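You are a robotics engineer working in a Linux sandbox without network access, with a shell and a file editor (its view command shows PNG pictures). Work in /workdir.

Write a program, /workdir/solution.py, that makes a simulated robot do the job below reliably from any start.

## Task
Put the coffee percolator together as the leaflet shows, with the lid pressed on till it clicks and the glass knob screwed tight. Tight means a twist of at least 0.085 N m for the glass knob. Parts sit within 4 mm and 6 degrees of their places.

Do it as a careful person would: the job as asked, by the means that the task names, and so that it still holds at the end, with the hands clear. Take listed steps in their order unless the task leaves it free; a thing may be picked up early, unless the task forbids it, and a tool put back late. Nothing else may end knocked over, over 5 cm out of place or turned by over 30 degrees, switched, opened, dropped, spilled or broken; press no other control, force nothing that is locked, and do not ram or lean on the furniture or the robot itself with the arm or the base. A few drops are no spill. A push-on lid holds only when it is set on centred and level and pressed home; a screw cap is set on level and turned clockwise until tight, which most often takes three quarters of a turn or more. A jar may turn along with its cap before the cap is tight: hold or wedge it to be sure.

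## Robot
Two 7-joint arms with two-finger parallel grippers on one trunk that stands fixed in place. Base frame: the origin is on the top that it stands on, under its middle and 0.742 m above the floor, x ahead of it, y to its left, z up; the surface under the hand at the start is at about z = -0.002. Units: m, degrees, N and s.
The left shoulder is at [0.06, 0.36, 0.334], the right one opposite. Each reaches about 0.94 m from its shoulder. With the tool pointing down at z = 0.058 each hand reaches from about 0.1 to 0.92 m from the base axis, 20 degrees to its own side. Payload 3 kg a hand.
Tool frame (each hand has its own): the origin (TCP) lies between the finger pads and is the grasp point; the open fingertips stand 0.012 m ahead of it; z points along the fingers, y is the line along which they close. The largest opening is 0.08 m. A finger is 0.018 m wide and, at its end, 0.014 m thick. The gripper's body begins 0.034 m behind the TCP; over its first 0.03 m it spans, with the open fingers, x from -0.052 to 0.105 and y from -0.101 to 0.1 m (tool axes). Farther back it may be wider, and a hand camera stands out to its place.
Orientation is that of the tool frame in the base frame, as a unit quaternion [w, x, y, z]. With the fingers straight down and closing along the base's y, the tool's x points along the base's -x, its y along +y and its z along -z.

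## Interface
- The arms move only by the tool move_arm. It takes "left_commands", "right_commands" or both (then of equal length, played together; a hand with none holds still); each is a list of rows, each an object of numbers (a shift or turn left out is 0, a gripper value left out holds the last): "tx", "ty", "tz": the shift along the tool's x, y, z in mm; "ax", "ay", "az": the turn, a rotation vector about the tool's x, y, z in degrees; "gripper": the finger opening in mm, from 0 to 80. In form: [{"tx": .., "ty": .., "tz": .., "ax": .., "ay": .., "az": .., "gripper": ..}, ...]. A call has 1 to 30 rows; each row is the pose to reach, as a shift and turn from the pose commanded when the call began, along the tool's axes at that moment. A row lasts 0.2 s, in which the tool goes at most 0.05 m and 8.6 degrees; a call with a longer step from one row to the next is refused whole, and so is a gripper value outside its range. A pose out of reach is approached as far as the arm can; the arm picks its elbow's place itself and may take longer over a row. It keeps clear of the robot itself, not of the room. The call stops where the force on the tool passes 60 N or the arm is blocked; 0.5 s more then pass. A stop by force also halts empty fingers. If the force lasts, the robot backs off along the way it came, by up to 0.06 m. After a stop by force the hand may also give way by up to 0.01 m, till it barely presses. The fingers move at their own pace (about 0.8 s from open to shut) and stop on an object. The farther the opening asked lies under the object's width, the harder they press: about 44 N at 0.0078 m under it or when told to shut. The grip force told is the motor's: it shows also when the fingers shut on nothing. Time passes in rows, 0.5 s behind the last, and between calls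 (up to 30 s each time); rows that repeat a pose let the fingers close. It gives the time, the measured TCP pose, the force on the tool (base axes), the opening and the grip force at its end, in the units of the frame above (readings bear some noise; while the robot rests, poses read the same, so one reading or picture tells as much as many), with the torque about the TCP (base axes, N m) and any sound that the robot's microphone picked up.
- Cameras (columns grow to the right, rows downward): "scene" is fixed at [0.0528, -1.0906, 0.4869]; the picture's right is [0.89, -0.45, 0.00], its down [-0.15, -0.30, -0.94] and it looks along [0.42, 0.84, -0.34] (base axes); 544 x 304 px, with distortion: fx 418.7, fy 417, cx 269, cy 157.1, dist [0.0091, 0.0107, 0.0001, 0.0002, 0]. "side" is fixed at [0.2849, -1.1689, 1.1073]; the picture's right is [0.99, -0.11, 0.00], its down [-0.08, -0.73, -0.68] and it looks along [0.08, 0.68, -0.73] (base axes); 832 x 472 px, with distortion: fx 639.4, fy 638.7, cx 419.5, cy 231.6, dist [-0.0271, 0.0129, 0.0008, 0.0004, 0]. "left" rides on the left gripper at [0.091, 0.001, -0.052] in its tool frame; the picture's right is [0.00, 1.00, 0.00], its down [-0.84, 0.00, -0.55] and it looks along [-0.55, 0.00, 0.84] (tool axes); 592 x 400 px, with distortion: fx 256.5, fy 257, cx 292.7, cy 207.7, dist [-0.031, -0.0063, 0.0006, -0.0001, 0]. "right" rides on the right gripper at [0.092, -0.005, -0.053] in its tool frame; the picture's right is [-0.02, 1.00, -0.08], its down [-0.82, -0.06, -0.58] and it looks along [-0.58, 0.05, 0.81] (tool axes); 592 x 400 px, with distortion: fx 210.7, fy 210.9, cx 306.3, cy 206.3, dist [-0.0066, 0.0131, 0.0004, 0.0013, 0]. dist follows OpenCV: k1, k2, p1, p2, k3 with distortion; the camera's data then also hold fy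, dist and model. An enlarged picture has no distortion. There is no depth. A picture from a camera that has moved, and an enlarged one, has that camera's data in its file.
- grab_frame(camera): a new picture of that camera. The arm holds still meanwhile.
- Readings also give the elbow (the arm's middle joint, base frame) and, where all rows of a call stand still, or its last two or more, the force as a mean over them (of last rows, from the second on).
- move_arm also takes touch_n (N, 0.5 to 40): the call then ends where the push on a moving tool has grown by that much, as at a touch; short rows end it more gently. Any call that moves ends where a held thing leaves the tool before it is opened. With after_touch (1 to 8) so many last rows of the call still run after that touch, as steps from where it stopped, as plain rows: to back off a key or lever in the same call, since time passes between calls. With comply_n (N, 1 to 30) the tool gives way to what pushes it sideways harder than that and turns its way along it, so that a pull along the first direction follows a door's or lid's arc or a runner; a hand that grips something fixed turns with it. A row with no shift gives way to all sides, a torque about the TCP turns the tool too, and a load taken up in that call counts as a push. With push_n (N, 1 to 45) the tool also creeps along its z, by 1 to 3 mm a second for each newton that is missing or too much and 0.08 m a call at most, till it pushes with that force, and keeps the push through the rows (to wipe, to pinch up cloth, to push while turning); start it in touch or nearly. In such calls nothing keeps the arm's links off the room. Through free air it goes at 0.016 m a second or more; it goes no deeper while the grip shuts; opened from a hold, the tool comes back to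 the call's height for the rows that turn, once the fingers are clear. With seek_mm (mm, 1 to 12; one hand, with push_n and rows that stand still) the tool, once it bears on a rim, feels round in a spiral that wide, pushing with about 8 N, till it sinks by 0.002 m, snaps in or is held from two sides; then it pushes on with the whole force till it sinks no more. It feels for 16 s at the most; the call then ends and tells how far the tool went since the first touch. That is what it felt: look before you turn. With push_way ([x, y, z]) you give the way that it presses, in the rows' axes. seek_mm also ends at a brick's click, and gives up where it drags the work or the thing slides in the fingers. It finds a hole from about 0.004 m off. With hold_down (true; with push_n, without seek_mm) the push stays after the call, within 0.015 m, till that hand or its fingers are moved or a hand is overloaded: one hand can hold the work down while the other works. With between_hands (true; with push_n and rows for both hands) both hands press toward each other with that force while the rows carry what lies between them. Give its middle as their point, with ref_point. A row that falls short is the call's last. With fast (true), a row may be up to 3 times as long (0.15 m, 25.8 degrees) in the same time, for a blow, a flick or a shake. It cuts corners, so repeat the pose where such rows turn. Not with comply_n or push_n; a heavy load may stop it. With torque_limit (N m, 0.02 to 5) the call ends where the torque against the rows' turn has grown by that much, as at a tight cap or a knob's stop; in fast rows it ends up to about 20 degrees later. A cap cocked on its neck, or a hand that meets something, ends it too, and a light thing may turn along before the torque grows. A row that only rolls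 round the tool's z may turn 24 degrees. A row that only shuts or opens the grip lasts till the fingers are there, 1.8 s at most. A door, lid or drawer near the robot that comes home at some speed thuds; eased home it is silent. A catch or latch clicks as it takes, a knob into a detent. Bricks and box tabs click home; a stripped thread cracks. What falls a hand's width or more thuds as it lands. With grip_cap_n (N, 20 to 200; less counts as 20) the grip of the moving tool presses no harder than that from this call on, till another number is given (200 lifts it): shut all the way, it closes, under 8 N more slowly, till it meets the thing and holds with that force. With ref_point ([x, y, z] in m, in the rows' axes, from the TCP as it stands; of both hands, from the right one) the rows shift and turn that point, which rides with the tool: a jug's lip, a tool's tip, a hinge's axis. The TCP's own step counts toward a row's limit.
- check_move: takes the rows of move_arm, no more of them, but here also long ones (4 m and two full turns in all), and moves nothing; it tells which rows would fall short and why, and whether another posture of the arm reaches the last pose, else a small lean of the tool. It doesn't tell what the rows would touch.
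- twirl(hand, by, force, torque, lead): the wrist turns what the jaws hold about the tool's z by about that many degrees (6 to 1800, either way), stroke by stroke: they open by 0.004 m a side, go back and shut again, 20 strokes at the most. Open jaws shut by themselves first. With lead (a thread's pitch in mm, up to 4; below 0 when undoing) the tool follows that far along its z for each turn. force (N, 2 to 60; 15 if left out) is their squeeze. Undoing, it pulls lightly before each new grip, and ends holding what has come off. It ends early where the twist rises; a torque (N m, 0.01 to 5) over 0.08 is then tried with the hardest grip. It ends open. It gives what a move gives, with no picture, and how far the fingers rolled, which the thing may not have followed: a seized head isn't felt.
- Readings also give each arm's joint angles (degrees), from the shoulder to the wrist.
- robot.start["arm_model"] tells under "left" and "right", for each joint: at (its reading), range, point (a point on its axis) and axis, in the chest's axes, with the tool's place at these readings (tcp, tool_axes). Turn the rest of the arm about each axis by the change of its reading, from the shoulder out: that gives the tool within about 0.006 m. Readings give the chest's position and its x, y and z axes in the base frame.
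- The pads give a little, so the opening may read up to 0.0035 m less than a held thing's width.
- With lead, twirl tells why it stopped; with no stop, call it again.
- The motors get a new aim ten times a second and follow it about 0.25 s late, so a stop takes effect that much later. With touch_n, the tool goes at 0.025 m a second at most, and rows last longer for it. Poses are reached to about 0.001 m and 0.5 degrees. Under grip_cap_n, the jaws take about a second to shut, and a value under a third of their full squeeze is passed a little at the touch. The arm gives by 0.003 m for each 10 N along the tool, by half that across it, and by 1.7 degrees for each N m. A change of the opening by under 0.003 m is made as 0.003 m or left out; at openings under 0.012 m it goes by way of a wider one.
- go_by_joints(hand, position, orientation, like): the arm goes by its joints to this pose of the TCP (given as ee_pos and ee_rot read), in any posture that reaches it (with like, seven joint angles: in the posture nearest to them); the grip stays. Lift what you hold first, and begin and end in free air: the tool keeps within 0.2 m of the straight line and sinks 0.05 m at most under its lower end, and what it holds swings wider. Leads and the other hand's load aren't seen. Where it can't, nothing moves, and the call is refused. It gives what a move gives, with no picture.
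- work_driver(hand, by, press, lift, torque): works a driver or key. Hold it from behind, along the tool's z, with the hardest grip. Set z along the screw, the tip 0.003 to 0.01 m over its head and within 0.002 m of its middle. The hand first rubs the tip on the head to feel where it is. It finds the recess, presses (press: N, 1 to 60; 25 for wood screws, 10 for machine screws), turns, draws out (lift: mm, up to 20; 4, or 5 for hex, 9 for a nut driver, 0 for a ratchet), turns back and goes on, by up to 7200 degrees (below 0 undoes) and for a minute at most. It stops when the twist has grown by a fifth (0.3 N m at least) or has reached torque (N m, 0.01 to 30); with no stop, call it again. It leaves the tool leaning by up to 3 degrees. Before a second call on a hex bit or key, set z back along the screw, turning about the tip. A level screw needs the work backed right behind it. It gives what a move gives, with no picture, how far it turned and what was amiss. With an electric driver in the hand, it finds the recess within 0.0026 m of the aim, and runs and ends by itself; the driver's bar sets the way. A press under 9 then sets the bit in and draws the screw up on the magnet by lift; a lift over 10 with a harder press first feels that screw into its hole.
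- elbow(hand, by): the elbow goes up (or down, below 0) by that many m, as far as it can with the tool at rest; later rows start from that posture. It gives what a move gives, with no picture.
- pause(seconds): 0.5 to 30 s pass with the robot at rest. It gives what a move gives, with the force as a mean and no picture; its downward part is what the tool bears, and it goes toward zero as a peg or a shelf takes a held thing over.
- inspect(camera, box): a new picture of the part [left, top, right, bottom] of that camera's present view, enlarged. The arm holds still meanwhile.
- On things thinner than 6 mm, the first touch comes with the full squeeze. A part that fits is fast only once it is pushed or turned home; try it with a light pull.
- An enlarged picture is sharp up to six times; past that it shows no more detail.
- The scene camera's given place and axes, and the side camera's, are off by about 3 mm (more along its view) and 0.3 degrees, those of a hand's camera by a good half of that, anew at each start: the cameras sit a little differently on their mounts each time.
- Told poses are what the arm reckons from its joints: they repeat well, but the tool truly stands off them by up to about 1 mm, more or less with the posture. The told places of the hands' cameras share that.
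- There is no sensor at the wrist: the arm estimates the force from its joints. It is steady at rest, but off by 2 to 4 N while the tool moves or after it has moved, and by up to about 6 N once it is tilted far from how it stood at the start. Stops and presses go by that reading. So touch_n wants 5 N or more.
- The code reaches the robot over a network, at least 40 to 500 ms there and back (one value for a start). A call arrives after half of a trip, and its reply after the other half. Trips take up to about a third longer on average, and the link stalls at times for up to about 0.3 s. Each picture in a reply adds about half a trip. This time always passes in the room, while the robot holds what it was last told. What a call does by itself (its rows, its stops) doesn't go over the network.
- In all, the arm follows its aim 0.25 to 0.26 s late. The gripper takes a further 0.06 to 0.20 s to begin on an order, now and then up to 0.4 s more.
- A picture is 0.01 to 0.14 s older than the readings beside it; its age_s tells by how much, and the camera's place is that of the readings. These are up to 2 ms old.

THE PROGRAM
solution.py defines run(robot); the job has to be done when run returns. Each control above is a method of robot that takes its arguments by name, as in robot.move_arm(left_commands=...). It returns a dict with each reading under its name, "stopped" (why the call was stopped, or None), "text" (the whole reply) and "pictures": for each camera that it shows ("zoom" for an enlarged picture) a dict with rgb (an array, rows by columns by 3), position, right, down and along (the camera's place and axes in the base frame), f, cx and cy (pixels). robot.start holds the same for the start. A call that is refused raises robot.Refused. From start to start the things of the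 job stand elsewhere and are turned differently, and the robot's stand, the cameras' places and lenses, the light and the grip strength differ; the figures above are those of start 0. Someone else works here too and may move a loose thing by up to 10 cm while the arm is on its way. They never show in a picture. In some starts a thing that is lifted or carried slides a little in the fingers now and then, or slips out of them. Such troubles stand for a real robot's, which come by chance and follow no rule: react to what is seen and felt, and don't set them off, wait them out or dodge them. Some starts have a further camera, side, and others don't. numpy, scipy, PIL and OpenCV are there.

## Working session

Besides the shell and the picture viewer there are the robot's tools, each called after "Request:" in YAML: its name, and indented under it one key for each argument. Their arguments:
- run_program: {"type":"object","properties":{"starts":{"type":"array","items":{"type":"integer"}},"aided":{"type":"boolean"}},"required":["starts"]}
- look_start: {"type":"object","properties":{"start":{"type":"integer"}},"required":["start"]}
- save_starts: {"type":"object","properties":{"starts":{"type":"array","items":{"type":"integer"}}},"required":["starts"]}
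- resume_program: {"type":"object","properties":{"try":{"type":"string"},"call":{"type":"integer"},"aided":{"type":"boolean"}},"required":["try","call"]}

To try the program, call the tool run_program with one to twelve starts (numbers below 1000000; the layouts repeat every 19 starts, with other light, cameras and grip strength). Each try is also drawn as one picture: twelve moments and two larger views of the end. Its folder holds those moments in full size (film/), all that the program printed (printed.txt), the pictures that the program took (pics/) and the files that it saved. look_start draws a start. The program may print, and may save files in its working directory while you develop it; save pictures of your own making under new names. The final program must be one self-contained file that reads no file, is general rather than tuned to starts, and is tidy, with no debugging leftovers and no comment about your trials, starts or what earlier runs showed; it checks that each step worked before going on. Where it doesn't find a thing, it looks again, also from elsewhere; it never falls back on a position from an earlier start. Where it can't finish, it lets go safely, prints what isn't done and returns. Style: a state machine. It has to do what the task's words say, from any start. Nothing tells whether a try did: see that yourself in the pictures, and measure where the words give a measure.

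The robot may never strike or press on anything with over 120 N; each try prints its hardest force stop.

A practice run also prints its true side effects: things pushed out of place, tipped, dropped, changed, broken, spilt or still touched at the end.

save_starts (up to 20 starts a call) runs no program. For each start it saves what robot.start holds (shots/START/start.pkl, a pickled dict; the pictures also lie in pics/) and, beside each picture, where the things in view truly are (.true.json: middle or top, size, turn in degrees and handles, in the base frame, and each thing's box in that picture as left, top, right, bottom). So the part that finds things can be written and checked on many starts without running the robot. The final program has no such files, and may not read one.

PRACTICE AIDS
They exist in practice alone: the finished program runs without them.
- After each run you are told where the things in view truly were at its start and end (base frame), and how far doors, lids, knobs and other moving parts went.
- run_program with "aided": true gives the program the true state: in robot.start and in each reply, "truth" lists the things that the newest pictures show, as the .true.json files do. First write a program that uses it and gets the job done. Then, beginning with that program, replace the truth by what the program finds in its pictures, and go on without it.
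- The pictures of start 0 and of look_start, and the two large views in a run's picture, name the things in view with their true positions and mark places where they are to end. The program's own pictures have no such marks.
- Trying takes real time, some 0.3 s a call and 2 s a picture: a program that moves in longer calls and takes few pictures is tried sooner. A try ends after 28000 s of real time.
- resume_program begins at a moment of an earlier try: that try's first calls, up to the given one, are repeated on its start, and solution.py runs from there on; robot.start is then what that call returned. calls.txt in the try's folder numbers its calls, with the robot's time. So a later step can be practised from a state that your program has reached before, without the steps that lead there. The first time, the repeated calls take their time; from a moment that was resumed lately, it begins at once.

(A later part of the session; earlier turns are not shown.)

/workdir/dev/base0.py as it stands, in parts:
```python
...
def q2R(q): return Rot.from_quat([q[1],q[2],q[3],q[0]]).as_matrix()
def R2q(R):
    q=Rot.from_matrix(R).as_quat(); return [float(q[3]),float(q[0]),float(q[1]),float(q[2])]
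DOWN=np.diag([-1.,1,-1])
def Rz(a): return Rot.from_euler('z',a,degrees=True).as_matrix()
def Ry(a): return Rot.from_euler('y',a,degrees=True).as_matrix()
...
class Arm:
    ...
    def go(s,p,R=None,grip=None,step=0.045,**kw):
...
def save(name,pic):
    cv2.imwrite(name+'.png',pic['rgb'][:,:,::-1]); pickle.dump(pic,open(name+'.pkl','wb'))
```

Request:
run_program:
  starts: [0]
  aided: true

```text
start 0: the program ran to its end; ended at 7 s after 7 calls; force stops 0; side effects: none; picture: runs/002_start0/film.png
truly, at the start (base frame, m): percolator pot middle [0.261, -0.094, 0.063], turned -31.0 degrees; pump stem middle [0.452, 0.073, 0.066], turned 156.0 degrees; brass spring middle [0.483, 0.142, 0.006], turned -159.0 degrees; coffee basket middle [0.143, 0.081, 0.022], turned 159.0 degrees; spreader plate middle [0.255, 0.166, 0.005], turned -6.0 degrees; pot handle middle [0.498, -0.338, 0.045], turned -63.0 degrees; pot lid middle [0.466, -0.077, 0.013], turned 147.0 degrees; glass knob middle [0.327, -0.282, 0.014], turned -140.0 degrees; leaflet middle [0.662, -0.454, 0.128], turned -87.0 degrees; handle block middle [0.353, -0.464, 0.014], turned -119.0 degrees
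truly, at the end (base frame, m): percolator pot middle [0.261, -0.094, 0.063], turned -31.0 degrees; pump stem middle [0.452, 0.073, 0.066], turned 156.0 degrees; brass spring middle [0.483, 0.142, 0.006], turned -159.0 degrees; coffee basket middle [0.143, 0.081, 0.022], turned 159.0 degrees; spreader plate middle [0.255, 0.166, 0.005], turned -6.0 degrees; pot handle middle [0.498, -0.338, 0.045], turned -63.0 degrees; pot lid middle [0.466, -0.077, 0.013], turned 147.0 degrees; glass knob middle [0.327, -0.282, 0.014], turned -140.0 degrees; leaflet middle [0.662, -0.454, 0.128], turned -87.0 degrees; handle block middle [0.353, -0.464, 0.014], turned -119.0 degrees
, 'centre': [0.143, 0.081, 0.022], 'size': [0.078, 0.078, 0.048], 'yaw': 159.0, 'tilt': 0, 'foot_top_z': [-0.002, 0.046]}, {'name': 'spreader plate', 'centre': [0.255, 0.166, 0.005], 'size': [0.078, 0.078, 0.014], 'yaw': -6.0, 'tilt': 0, 'foot_top_z': [-0.002, 0.012]}, {'name': 'pot handle', 'centre': [0.498, -0.338, 0.045], 'size': [0.049, 0.019, 0.095], 'yaw': -63.0, 'tilt': 0, 'foot_top_z': [-0.002, 0.092]}, {'name': 'pot lid', 'centre': [0.466, -0.077, 0.013], 'size': [0.097, 0.097, 0.031], 'yaw': 147.0, 'tilt': 0, 'foot_top_z': [-0.002, 0.029]}, {'name': 'glass knob', 'centre': [0.327, -0.282, 0.014], 'size': [0.034, 0.034, 0.032], 'yaw': -140.0, 'tilt': 0, 'foot_top_z': [-0.002, 0.03]}, {'name': 'leaflet', 'centre': [0.662, -0.454, 0.128], 'size': [0.413, 0.189, 0.261], 'yaw': -87.0, 'tilt': 0, 'foot_top_z': [-0.002, 0.259]}, {'name': 'handle block', 'centre': [0.353, -0.464, 0.014], 'size': [0.065, 0.056, 0.032], 'yaw': -119.0, 'tilt': 0, 'foot_top_z': [-0.002, 0.03]}]
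t: 2.5
left_ee_pos: [0.6359, 0.2354, 0.3029]
left_ee_rot: [0.001, 0.0, 1.0, 0.0]
left_ft_force: [-0.8, -0.5, -0.1]
left_wrist_torque: [0.09, -0.11, -0.11]
left_opening: 0.08
left_gripper_force: 0.2
left_joint angles: [5.9, 8.6, 6.6, 112.1, -1.1, 59.3, 13.0]
left_elbow: [0.186, 0.3371, 0.634]
right_ee_pos: [0.5003, -0.4494, 0.2598]
right_ee_rot: [0.0, -0.001, 1.0, 0.0]
right_ft_force: [-1.5, 0.6, 0.2]
right_wrist_torque: [0.01, -0.01, 0.17]
right_opening: 0.08
right_gripper_force: 0.0
right_joint angles: [-3.9, -11.3, -7.6, 142.8, -2.0, 48.4, -10.0]
right_elbow: [0.0769, -0.3723, 0.6601]
right joints allow a turn about the tool's z of: [130.0, -200.0]
chest position: [-0.0002, 0.0002, 0.334]
chest axes: [[1.0, 0.0, 0.0], [0.0, 1.0, 0.0], [0.0, 0.0, 1.0]] dict_keys(['stopped', 'text', 't', 'left_ee_pos', 'left_ee_rot', 'left_ft_force', 'left_wrist_torque', 'left_opening', 'left_gripper_force', 'left_joint angles', 'left_elbow', 'right_ee_pos', 'right_ee_rot', 'right_ft_force', 'right_wrist_torque', 'right_opening', 'right_gripper_force', 'right_joint angles', 'right_elbow', "right joints allow a turn about the tool's z of", 'chest position', 'chest axes', 'truth', 'pictures']) dict_keys([])
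taken
2.84 times; it has an f, cx and cy of its own {'position': array([ 0.3662, -0.4537,  0.2585]), 'right': array([-0.0084,  0.9972,  0.0745]), 'down': array([ 0.5714, -0.0564,  0.8186]), 'along': array([ 0.8206,  0.0495, -0.5694]), 'f': 597.5, 'cx': 46.5, 'cy': 47.2, 'age_s': 0.042} (399, 592, 3)
```

```bash
cd /workdir; ls -R runs/002_start0; cat runs/002_start0/calls.txt
```

```text
runs/002_start0:
calls.txt
film
film.png
leaf.pkl
leaf.png
leaf0.pkl
leaf0.png
leaf1.pkl
leaf1.png
leaf2.pkl
leaf2.png
leaf3.pkl
leaf3.png
pics
printed.txt
solution.py

runs/002_start0/film:
00_0s.png
01_0s.png
02_0s.png
03_6s.png
04_6s.png
05_6s.png
06_6s.png
07_6s.png
08_6s.png
09_7s.png
10_7s.png
11_7s.png

runs/002_start0/pics:
000_left.json
000_left.png
000_right.json
000_right.png
000_scene.json
000_scene.png
000_side.json
000_side.png
003_right.json
003_right.png
004_zoom.json
004_zoom.png
005_zoom.json
005_zoom.png
007_zoom.json
007_zoom.png
008_zoom.json
008_zoom.png
1 2.5 s move_arm
2 4.1 s move_arm
3 4.4 s grab_frame
4 5.0 s inspect
5 5.5 s inspect
6 6.1 s inspect
7 6.6 s inspect
```

```bash
cd /workdir; cat > dev/mont.py <<'E'
import sys,cv2,numpy as np
def mont(ims,cols,h=None):
    ims=[cv2.imread(i) if isinstance(i,str) else i for i in ims]
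    if h: ims=[cv2.resize(i,(int(i.shape[1]*h/i.shape[0]),h),interpolation=cv2.INTER_AREA if h<i.shape[0] else cv2.INTER_CUBIC) for i in ims]
    H=max(i.shape[0] for i in ims);W=max(i.shape[1] for i in ims)
    rows=(len(ims)+cols-1)//cols
    o=np.zeros((rows*H,cols*W,3),np.uint8)
    for k,i in enumerate(ims): o[k//cols*H:k//cols*H+i.shape[0],k%cols*W:k%cols*W+i.shape[1]]=i
    return o
if __name__=='__main__':
    cv2.imwrite(sys.argv[1],mont(sys.argv[4:],int(sys.argv[2]),int(sys.argv[3])))
E
d=runs/002_start0; python3 dev/mont.py pics/a.png 2 0 $d/leaf0.png $d/leaf1.png $d/leaf2.png $d/leaf3.png; python3 -c "
import cv2
cv2.imwrite('pics/a.png',cv2.imread('pics/a.png')[::-1,::-1])"
```

```text
(no output)
```

View /workdir/pics/a.png

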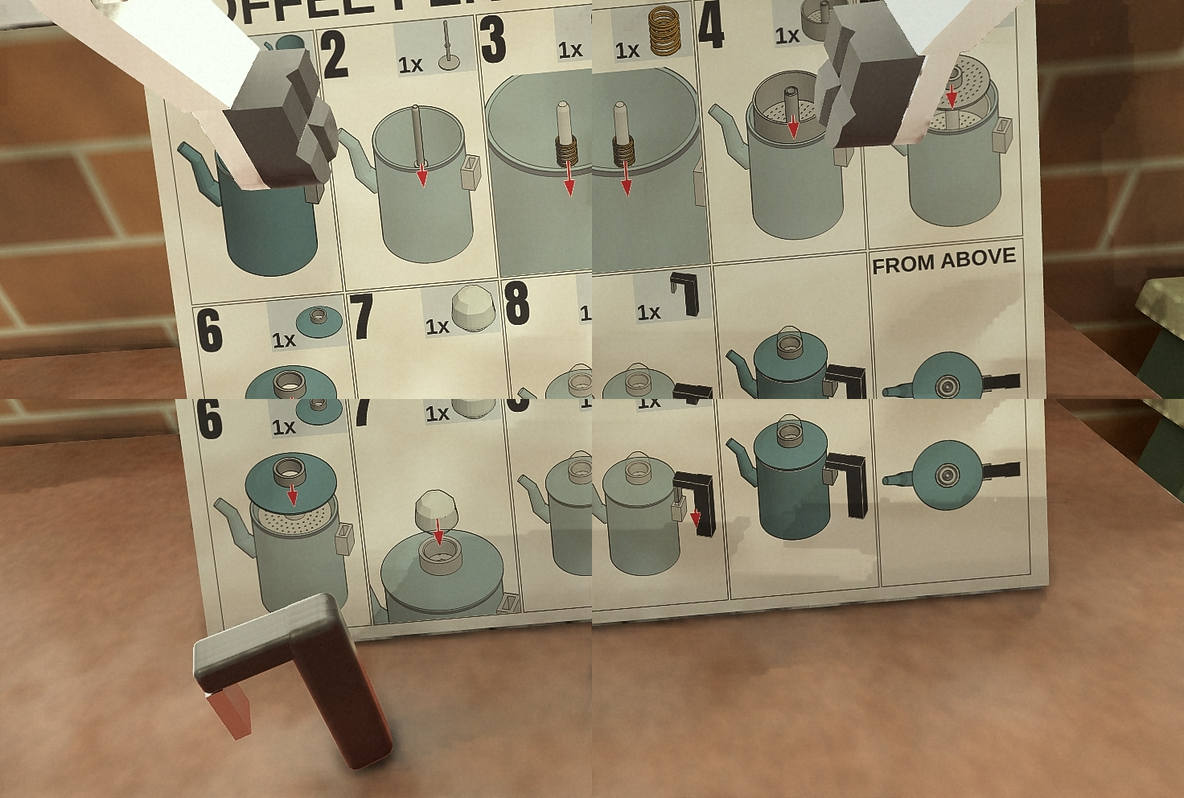

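```bash
cd /workdir; python3 dev/mont.py pics/a.png 3 330 $(for i in 1 2 3 4 5 6 7 8 9; do echo shots/$i/pics/000_side.png; done); python3 dev/mont.py pics/b.png 3 330 $(for i in 10 11 12 13 14 15 16 17 18; do echo shots/$i/pics/000_side.png; done)
```

```text
(no output)
```

View /workdir/pics/a.png

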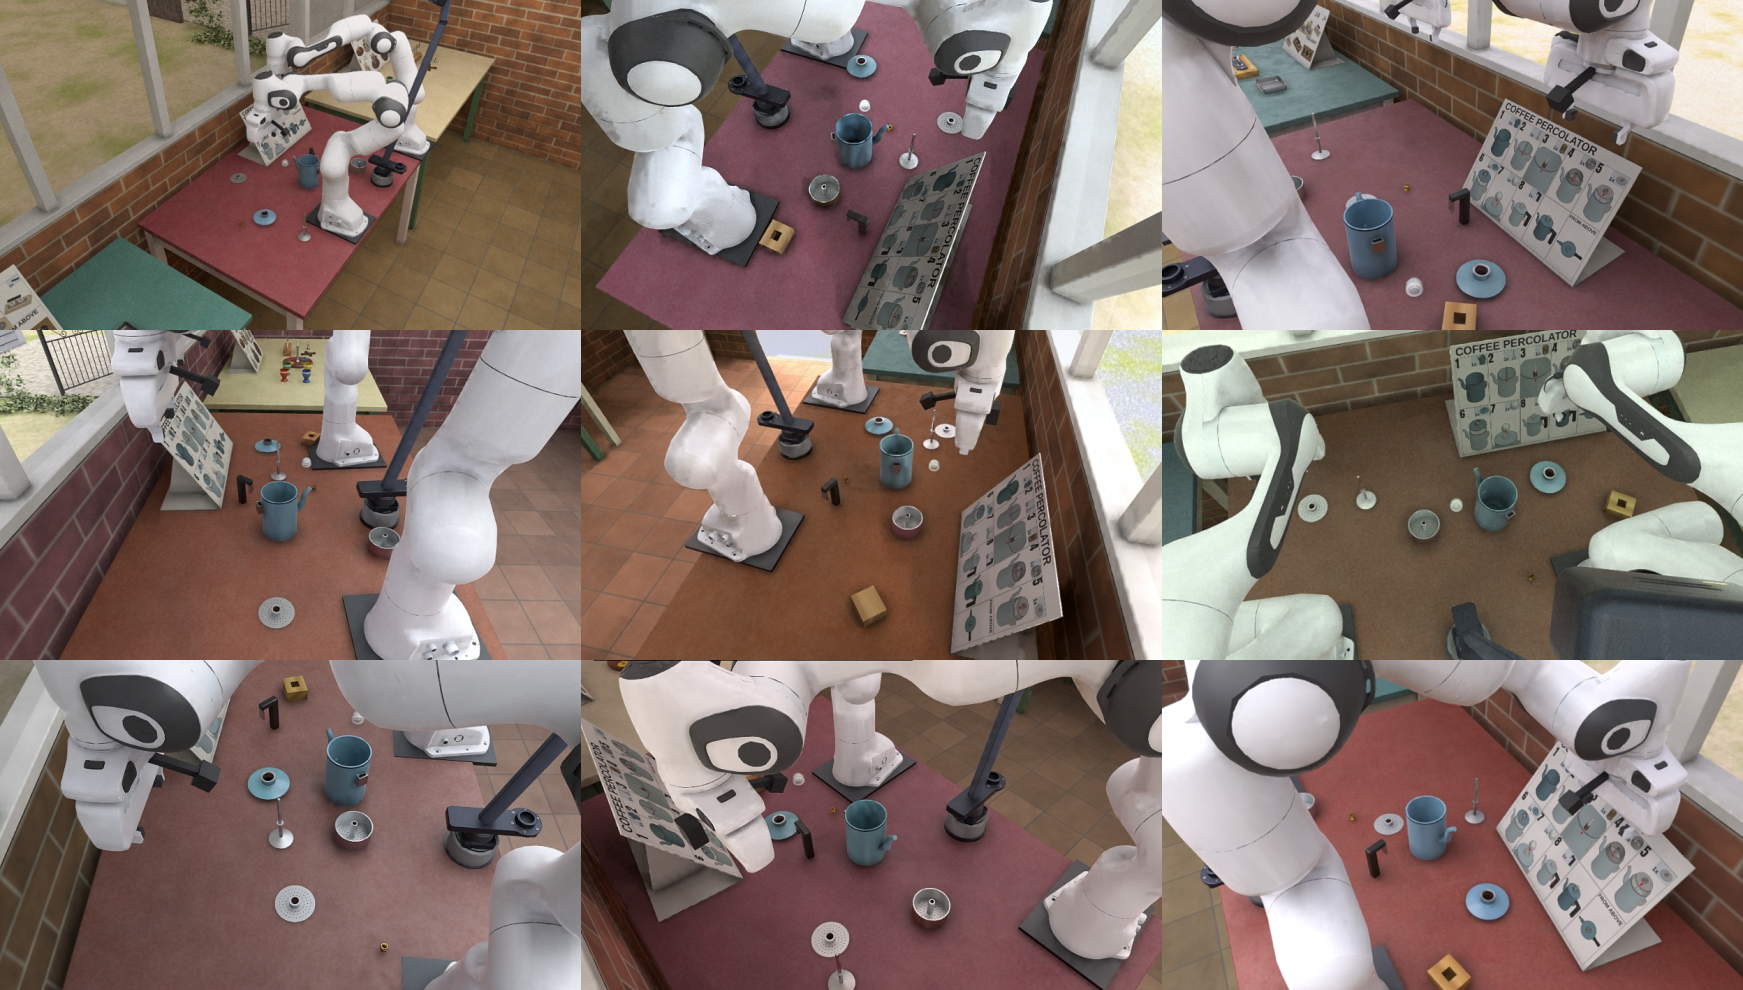

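View /workdir/pics/b.png

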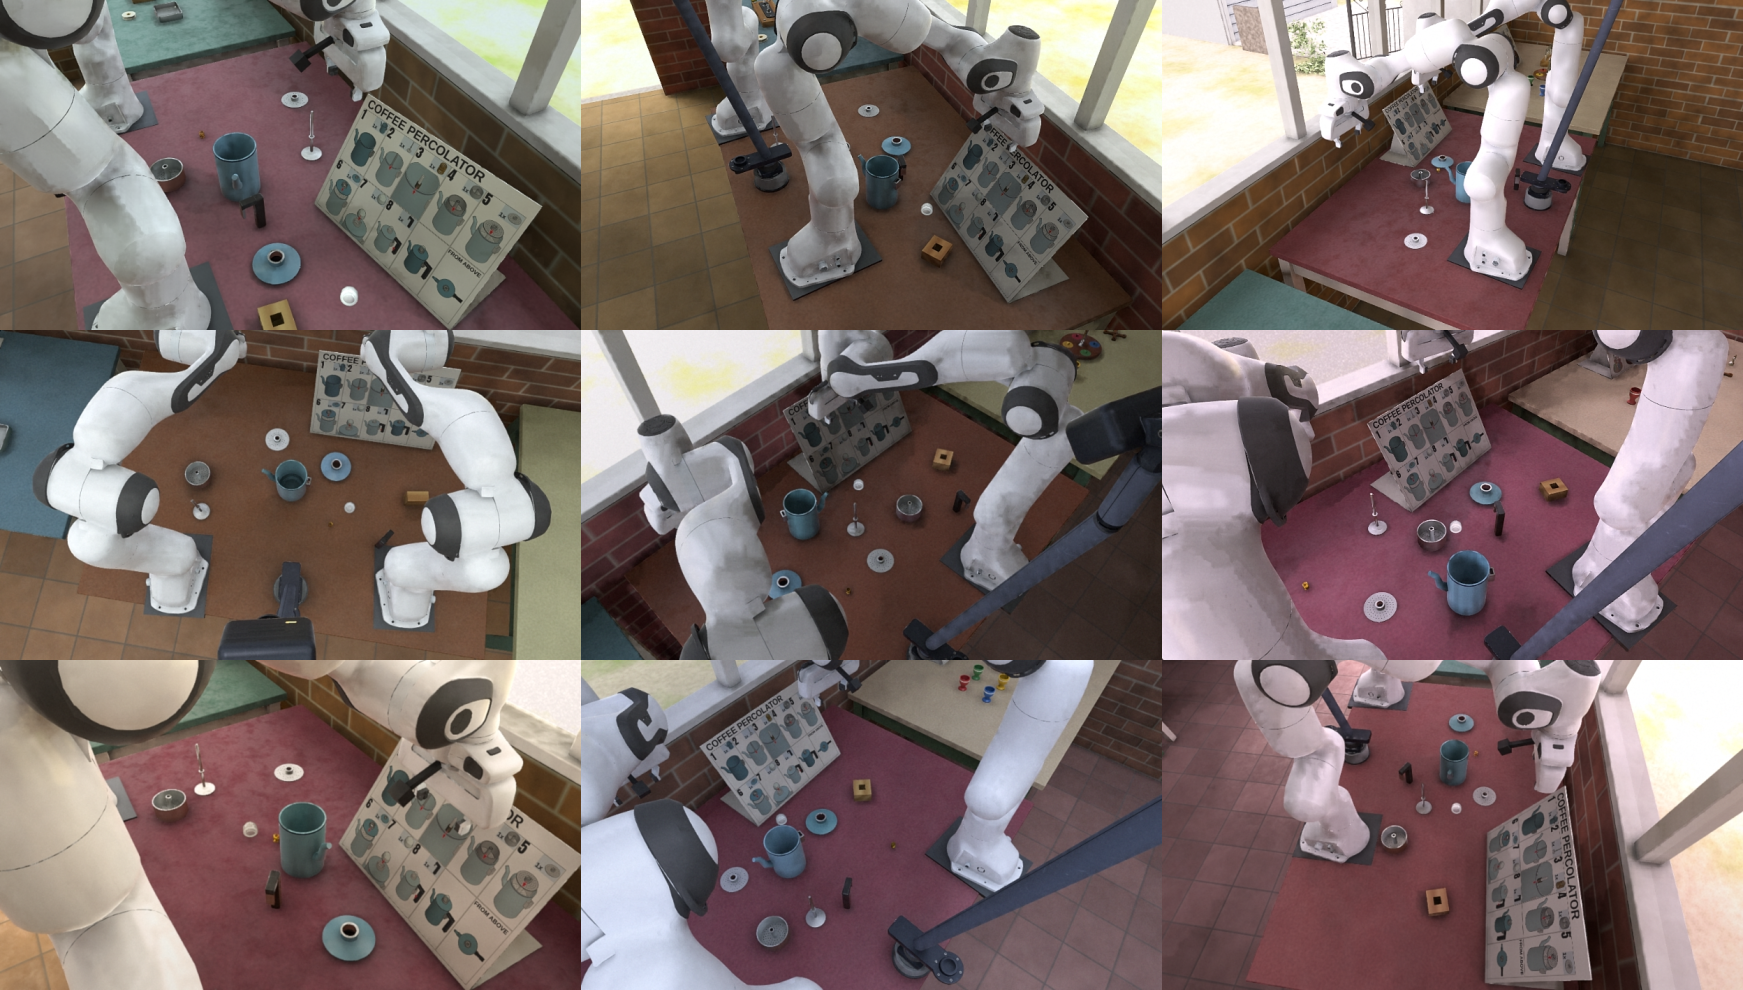

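```bash
cd /workdir && cat >> dev/base0.py <<'E'
def camR(pic): return np.array([pic['right'],pic['down'],pic['along']]).T
def proj(pic,P):
    c=(np.atleast_2d(P)-pic['position'])@camR(pic)
    x,y=c[:,0]/c[:,2],c[:,1]/c[:,2]
    if 'dist' in pic:
        k1,k2,p1,p2,k3=pic['dist']; r=x*x+y*y; g=1+k1*r+k2*r*r+k3*r**3
        x,y=x*g+2*p1*x*y+p2*(r+2*x*x),y*g+p1*(r+2*y*y)+2*p2*x*y
    return np.stack([pic['f']*x+pic['cx'],pic.get('fy',pic['f'])*y+pic['cy']],1)
def mount(robot,side):
    st=robot.start; R=q2R(st[side+'_ee_rot']); pic=st['pictures'][side]
    u,_,vt=np.linalg.svd(R.T@camR(pic))
    return R.T@(pic['position']-np.array(st[side+'_ee_pos'])),u@vt
def look(robot,a,target,dist,tilt,az,name,size):
    # tilt: camera axis from vertical
    mp,mR=mount(robot,a.side)
    R=Rz(az)@Ry(-(tilt-33))@DOWN
    d=Rz(az)@np.array([np.sin(np.radians(tilt)),0,-np.cos(np.radians(tilt))])
    p=np.array(target)-d*dist-R@mp
    a.go(p,R)
    zoom(robot,a,target,size,name)
def zoom(robot,a,target,size,name):
    mp,mR=mount(robot,a.side)
    pic=dict(robot.start['pictures'][a.side]); R=q2R(a.last[a.side+'_ee_rot']); C=R@mR
    pic.update(position=np.array(a.last[a.side+'_ee_pos'])+R@mp,right=C[:,0],down=C[:,1],along=C[:,2])
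    u=proj(pic,np.array(target))[0]; h=size/2*pic['f']/np.linalg.norm(pic['position']-target)
    o=robot.inspect(camera=a.side,box=[int(u[0]-h*1.48),int(u[1]-h),int(u[0]+h*1.48),int(u[1]+h)])
    save(name,o['pictures']['zoom']); print(name,o['text'],o['pictures']['zoom']['rgb'].shape)
E
cat dev/base0.py > solution.py; cat >> solution.py <<'E'
def run(robot):
    T={t['name']:np.array(t['centre']) for t in robot.start['truth']}
    r=Arm(robot,'right'); l=Arm(robot,'left')
    r.go([0.4,-0.45,0.40],DOWN)
    for n,s in [('pump stem',0.16),('brass spring',0.05),('pot lid',0.12),('percolator pot',0.17),('spreader plate',0.1),('coffee basket',0.1)]:
        look(robot,l,T[n],0.27,0,-45,n.split()[-1]+'_top',s)
    for n,s,az in [('coffee basket',0.1,-100),('spreader plate',0.1,-90),('percolator pot',0.19,-110),('pot lid',0.12,-100)]:
        look(robot,l,T[n],0.30,45,az,n.split()[-1]+'_obl',s)
    l.go([0.5,0.3,0.3])
    for n,s in [('pump stem',0.16),('brass spring',0.05)]:
        look(robot,l,T[n],0.25,72,-90,n.split()[-1]+'_side',s)
    l.go([0.5,0.35,0.3]); l.go([0.5,0.35,0.3],DOWN)
    for n,s in [('glass knob',0.06),('pot handle',0.1)]:
        look(robot,r,T[n],0.26,0,45,n.split()[-1]+'_top',s)
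    look(robot,r,T['pot handle'],0.22,45,27,'handle_obl',0.12)
    look(robot,r,T['glass knob'],0.25,60,90,'knob_obl',0.06)
E
```

```text
(no output)
```

Request:
run_program:
  starts: [0]
  aided: true

```text
start 0: the program ran to its end; ended at 52 s after 36 calls; force stops 0; side effects: none; picture: runs/003_start0/film.png
truly, at the start (base frame, m): percolator pot middle [0.261, -0.094, 0.063], turned -31.0 degrees; pump stem middle [0.452, 0.073, 0.066], turned 156.0 degrees; brass spring middle [0.483, 0.142, 0.006], turned -159.0 degrees; coffee basket middle [0.143, 0.081, 0.022], turned 159.0 degrees; spreader plate middle [0.255, 0.166, 0.005], turned -6.0 degrees; pot handle middle [0.498, -0.338, 0.045], turned -63.0 degrees; pot lid middle [0.466, -0.077, 0.013], turned 147.0 degrees; glass knob middle [0.327, -0.282, 0.014], turned -140.0 degrees; leaflet middle [0.662, -0.454, 0.128], turned -87.0 degrees; handle block middle [0.353, -0.464, 0.014], turned -119.0 degrees
truly, at the end (base frame, m): percolator pot middle [0.261, -0.094, 0.063], turned -31.0 degrees; pump stem middle [0.452, 0.073, 0.066], turned 156.0 degrees; brass spring middle [0.483, 0.142, 0.006], turned -159.0 degrees; coffee basket middle [0.143, 0.081, 0.022], turned 159.0 degrees; spreader plate middle [0.255, 0.166, 0.005], turned -6.0 degrees; pot handle middle [0.498, -0.338, 0.045], turned -63.0 degrees; pot lid middle [0.466, -0.077, 0.013], turned 147.0 degrees; glass knob middle [0.327, -0.282, 0.014], turned -140.0 degrees; handle block middle [0.353, -0.464, 0.014], turned -119.0 degrees; leaflet middle [0.662, -0.454, 0.128], turned -87.0 degrees
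stem_top 2.60 times; it has an f, cx and cy of its own (399, 592, 3)
spring_top 8.45 times; it has an f, cx and cy of its own (399, 592, 3)
lid_top 3.50 times; it has an f, cx and cy of its own (399, 592, 3)
pot_top 2.45 times; it has an f, cx and cy of its own (399, 592, 3)
plate_top 4.18 times; it has an f, cx and cy of its own (399, 592, 3)
basket_top 4.19 times; it has an f, cx and cy of its own (399, 592, 3)
basket_obl 4.40 times; it has an f, cx and cy of its own (399, 592, 3)
plate_obl 4.18 times; it has an f, cx and cy of its own (399, 592, 3)
pot_obl 2.38 times; it has an f, cx and cy of its own (399, 592, 3)
lid_obl 4.61 times; it has an f, cx and cy of its own (399, 592, 3)
stem_side 4.21 times; it has an f, cx and cy of its own (399, 592, 3)
spring_side 13.23 times; it has an f, cx and cy of its own (399, 592, 3)
knob_top 8.22 times; it has an f, cx and cy of its own (399, 592, 3)
handle_top 4.92 times; it has an f, cx and cy of its own (399, 592, 3)
handle_obl 3.47 times; it has an f, cx and cy of its own (399, 592, 3)
knob_obl 7.89 times; it has an f, cx and cy of its own (399, 592, 3)
```

```bash
cd /workdir; d=runs/003_start0; python3 dev/mont.py pics/a.png 3 0 $d/{stem_top,spring_top,lid_top,pot_top,plate_top,basket_top,basket_obl,plate_obl,pot_obl}.png;  python3 dev/mont.py pics/b.png 3 0 $d/{lid_obl,stem_side,spring_side,knob_top,handle_top,handle_obl,knob_obl}.png; python3 -c "
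import pickle,glob
for f in sorted(glob.glob('$d/*.pkl')):
    p=pickle.load(open(f,'rb')); print(f[16:],p['position'],p['along'],p['f'],p['cx'],p['cy'])"
```

```text
basket_obl.pkl [0.1631 0.2419 0.2545] [-0.0182 -0.5498 -0.8351] 1129.1 361.0 180.3
basket_top.pkl [0.142  0.0814 0.2925] [ 0.0049 -0.0082 -1.    ] 1075.3 294.7 208.8
handle_obl.pkl [ 0.3586 -0.4085  0.2008] [ 0.633   0.3781 -0.6754] 730.2 337.5 230.0
handle_top.pkl [ 0.4972 -0.3375  0.3053] [-0.0064  0.0639 -0.9979] 1036.6 357.0 242.9
knob_obl.pkl [ 0.3261 -0.4985  0.1391] [-0.0486  0.8859 -0.4613] 1662.3 389.5 272.7
knob_top.pkl [ 0.3271 -0.2825  0.2742] [-0.0061  0.0642 -0.9979] 1731.3 389.4 267.6
lid_obl.pkl [0.3562 0.2219 0.2037] [ 0.0077 -0.5493 -0.8357] 1181.7 -19.2 -384.3
lid_top.pkl [ 0.465  -0.0767  0.2831] [ 0.0053 -0.0078 -1.    ] 898.9 294.9 207.4
plate_obl.pkl [0.1645 0.2442 0.2545] [-0.0137 -0.5502 -0.835 ] 1070.9 -142.1 464.3
plate_top.pkl [0.2541 0.1665 0.2756] [ 0.005  -0.0084 -1.    ] 1072.5 292.4 208.7
pot_obl.pkl [0.2061 0.1372 0.2522] [-0.1154 -0.5511 -0.8264] 611.1 97.7 -5.4
pot_top.pkl [ 0.2604 -0.0934  0.3337] [ 0.0048 -0.0087 -1.    ] 628.2 293.7 205.1
spring_side.pkl [0.2797 0.4343 0.2703] [ 0.1171 -0.7047 -0.6998] 3392.4 -931.9 -170.0
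spring_top.pkl [0.4824 0.1424 0.2764] [ 0.0047 -0.0081 -1.    ] 2167.4 293.4 217.9
stem_side.pkl [0.2789 0.4259 0.2721] [ 0.1174 -0.7045 -0.6999] 1078.6 14.1 -127.3
stem_top.pkl [0.4513 0.0731 0.3367] [ 0.0043 -0.0076 -1.    ] 667.7 293.7 204.0
```

View /workdir/pics/a.png

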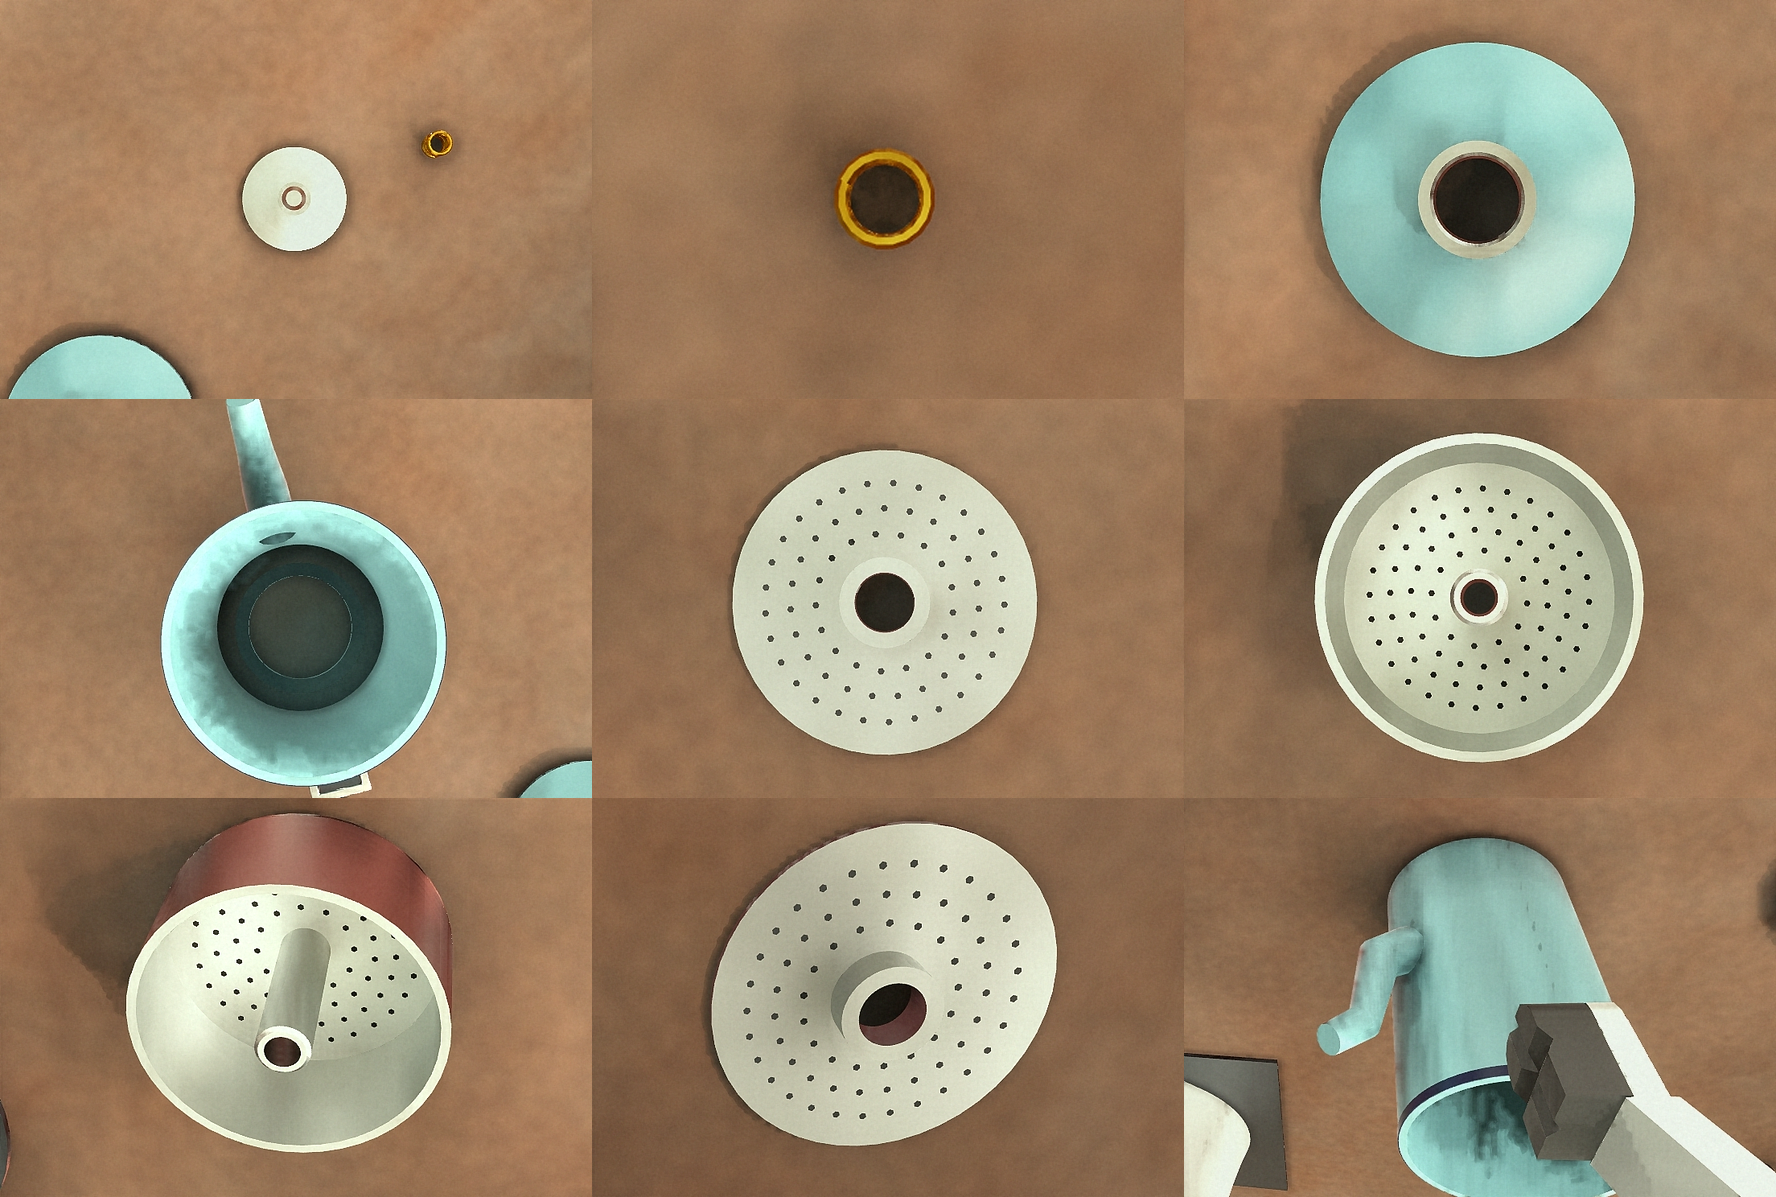

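View /workdir/pics/b.png

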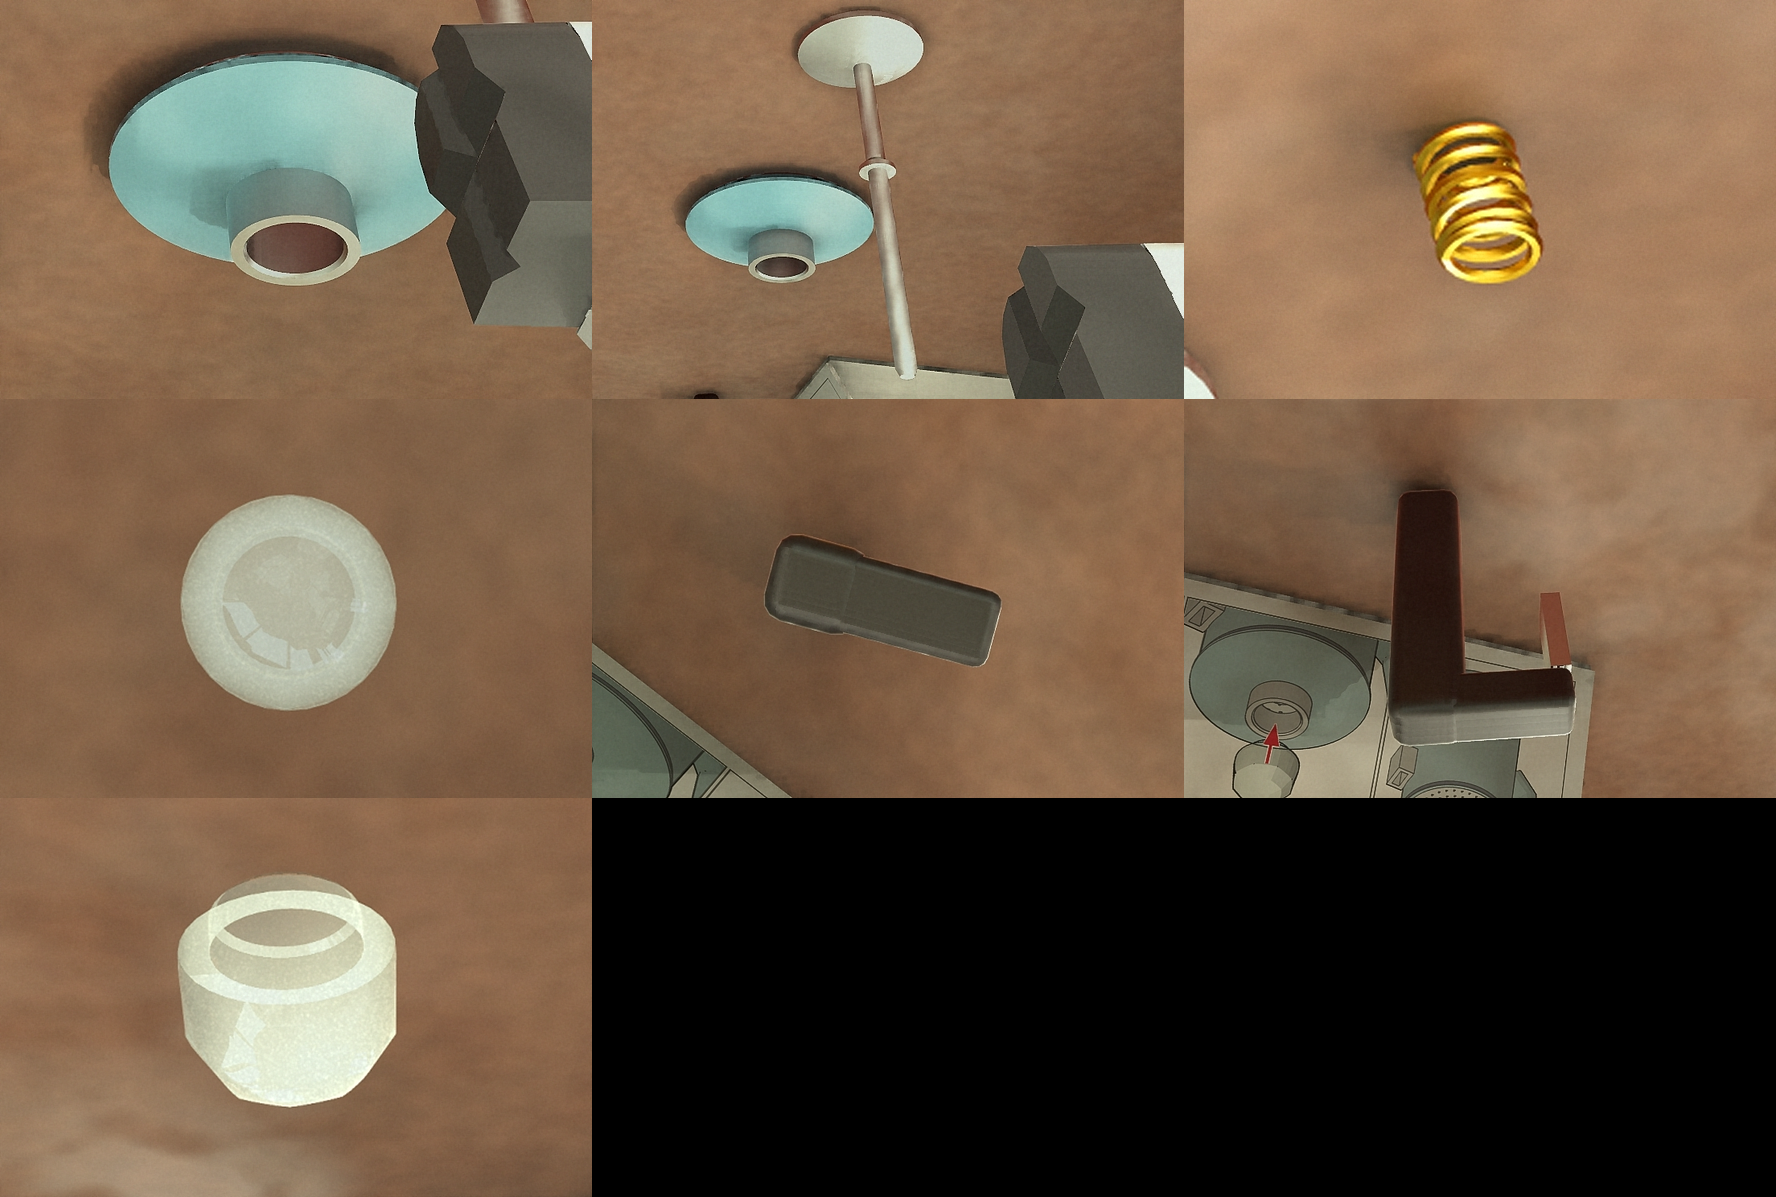

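```bash
cd /workdir; cat dev/base0.py > solution.py; cat >> solution.py <<'E'
def short(o,side):
    return '\n'.join(l for l in o['text'].split('\n') if not l.startswith(('chest','right' if side=='left' else 'left','t:')) and 'gripper_force' not in l and 'torque:' not in l)
def chk(robot,a,p,R):
    d=a.R.T@(np.array(p)-a.p); rv=Rot.from_matrix(a.R.T@R).as_rotvec(degrees=True)
    o=robot.check_move(**{a.side+'_commands':[dict(zip(('tx','ty','tz','ax','ay','az'),[float(x) for x in (*(d*1000),*rv)]))]})
    print('CHK',p,o['text'],[k for k in o if k not in('text','truth')])
def run(robot):
    r=Arm(robot,'right'); l=Arm(robot,'left')
    chk(robot,r,[0.132,-0.449,0.08],DOWN)
    chk(robot,r,[0.22,-0.36,0.04],DOWN)
    chk(robot,r,[0.3,-0.36,0.04],DOWN)
    chk(robot,r,[0.4,-0.36,0.04],DOWN)
    chk(robot,l,[0.024,0.117,0.04],Rz(-90)@DOWN)
    chk(robot,l,[0.0,0.0,0.04],Rz(-90)@DOWN)
    chk(robot,l,[0.132,-0.449,0.08],Rz(-90)@DOWN)
    chk(robot,l,[0.168,-0.283,0.08],Rz(-90)@DOWN)
    o=l.go([0.25,0.36,0.1],DOWN); print(short(o,'left'))
    o=l.go([0.4,0.36,0.2],DOWN); print(short(o,'left'))
    o=robot.go_by_joints(hand='left',position=[0.42,0.22,0.5],orientation=R2q(Ry(33)@DOWN)); print(short(o,'left'))
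    o=robot.go_by_joints(hand='right',position=[0.42,-0.22,0.5],orientation=R2q(Ry(33)@DOWN)); print(short(o,'right'))
    for s in ('left','right'):
        o=robot.grab_frame(camera=s); save('sv_'+s,o['pictures'][s])
    print(o.keys())
    robot.move_arm(left_commands=[{'gripper':20}])
    o=robot.inspect(camera='left',box=[205,275,383,395]); save('fing',o['pictures']['zoom'])
    o=robot.go_by_joints(hand='left',position=[0.42,0.0,0.3],orientation=R2q(Rz(-90)@DOWN))
    o=robot.grab_frame(camera='scene'); u=proj(o['pictures']['scene'],np.array([0.42,0,0.36]))[0]
    o=robot.inspect(camera='scene',box=[int(u[0]-70),int(u[1]-40),int(u[0]+70),int(u[1]+40)]); save('hand',o['pictures']['zoom'])
E
```

```text
(no output)
```

Request:
run_program:
  starts: [0]
  aided: true

```text
start 0: the program ran to its end; ended at 21 s after 19 calls; force stops 0; side effects: none; picture: runs/004_start0/film.png
truly, at the start (base frame, m): percolator pot middle [0.261, -0.094, 0.063], turned -31.0 degrees; pump stem middle [0.452, 0.073, 0.066], turned 156.0 degrees; brass spring middle [0.483, 0.142, 0.006], turned -159.0 degrees; coffee basket middle [0.143, 0.081, 0.022], turned 159.0 degrees; spreader plate middle [0.255, 0.166, 0.005], turned -6.0 degrees; pot handle middle [0.498, -0.338, 0.045], turned -63.0 degrees; pot lid middle [0.466, -0.077, 0.013], turned 147.0 degrees; glass knob middle [0.327, -0.282, 0.014], turned -140.0 degrees; leaflet middle [0.662, -0.454, 0.128], turned -87.0 degrees; handle block middle [0.353, -0.464, 0.014], turned -119.0 degrees
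truly, at the end (base frame, m): percolator pot middle [0.261, -0.094, 0.063], turned -31.0 degrees; pump stem middle [0.452, 0.073, 0.066], turned 156.0 degrees; brass spring middle [0.483, 0.142, 0.006], turned -159.0 degrees; coffee basket middle [0.143, 0.081, 0.022], turned 159.0 degrees; spreader plate middle [0.255, 0.166, 0.005], turned -6.0 degrees; pot handle middle [0.498, -0.338, 0.045], turned -63.0 degrees; pot lid middle [0.466, -0.077, 0.013], turned 147.0 degrees; glass knob middle [0.327, -0.282, 0.014], turned -140.0 degrees
s the last pose from here) ['stopped', 'right hand would fall short', 'pictures']
CHK [0.3, -0.36, 0.04] every row is in reach ['stopped', 'every row is in reach', 'pictures']
CHK [0.4, -0.36, 0.04] every row is in reach ['stopped', 'every row is in reach', 'pictures']
CHK [0.024, 0.117, 0.04] left hand would fall short: row 1 (row 1: joint 4 at its end (1 is at the shoulder); short by 0.212 m and 28.0 degrees; another posture of the arm reaches the last pose) ['stopped', 'left hand would fall short', 'pictures']
CHK [0.0, 0.0, 0.04] left hand would fall short: row 1 (row 1: the arm would meet the robot's body; short by 0.124 m and 15.0 degrees; no clear posture reaches the last pose from here) ['stopped', 'left hand would fall short', 'pictures']
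CHK [0.132, -0.449, 0.08] left hand would fall short: row 1 (row 1: the arm would meet the other arm; short by 0.171 m and 18.0 degrees; no clear posture reaches the last pose from here) ['stopped', 'left hand would fall short', 'pictures']
CHK [0.168, -0.283, 0.08] left hand would fall short: row 1 (row 1: the arm would meet the robot's body; short by 0.063 m and 8.0 degrees; no clear posture reaches the last pose from here) ['stopped', 'left hand would fall short', 'pictures']
left_ee_pos: [0.3243, 0.3359, 0.1394]
left_ee_rot: [0.001, 0.0, 1.0, 0.0]
left_ft_force: [0.5, 0.2, 0.4]
left_opening: 0.08
left_joint angles: [-47.4, -59.4, 76.5, 173.8, 73.2, 60.9, -40.6]
left_elbow: [-0.058, 0.1129, 0.5113]
left hand out of reach, approached as far as the arm can: row 9 (row 9: the arm would meet the robot's body; short by 0.005 m and 0.0 degrees)
left joints allow a turn about the tool's z of: [160.0, -20.0]
left_ee_pos: [0.4746, 0.3364, 0.2397]
left_ee_rot: [-0.002, 0.0, 1.0, 0.0]
left_ft_force: [0.8, 0.8, 0.9]
left_opening: 0.08
left_joint angles: [-73.3, -53.6, 73.3, 145.4, 55.5, 69.1, -37.6]
left_elbow: [0.0672, 0.107, 0.5409]
left joints allow a turn about the tool's z of: [200.0, -170.0]
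left_ee_pos: [0.4195, 0.2201, 0.5]
left_ee_rot: [-0.283, -0.001, 0.959, -0.001]
left_ft_force: [0.1, 1.6, 1.6]
left_opening: 0.08
left_joint angles: [-24.1, -12.0, 35.2, 102.6, 13.4, 119.5, 11.9]
left_elbow: [0.0798, 0.3171, 0.657]
right_ee_pos: [0.4198, -0.2198, 0.5004]
right_ee_rot: [-0.281, -0.001, 0.96, -0.001]
right_ft_force: [-1.4, -0.7, -0.9]
right_opening: 0.08
right_joint angles: [15.3, -9.6, 0.5, 102.8, 9.5, 118.2, 17.7]
right_elbow: [0.0879, -0.3521, 0.659]
dict_keys(['stopped', 'text', 'taken', 'truth', 'pictures'])
```

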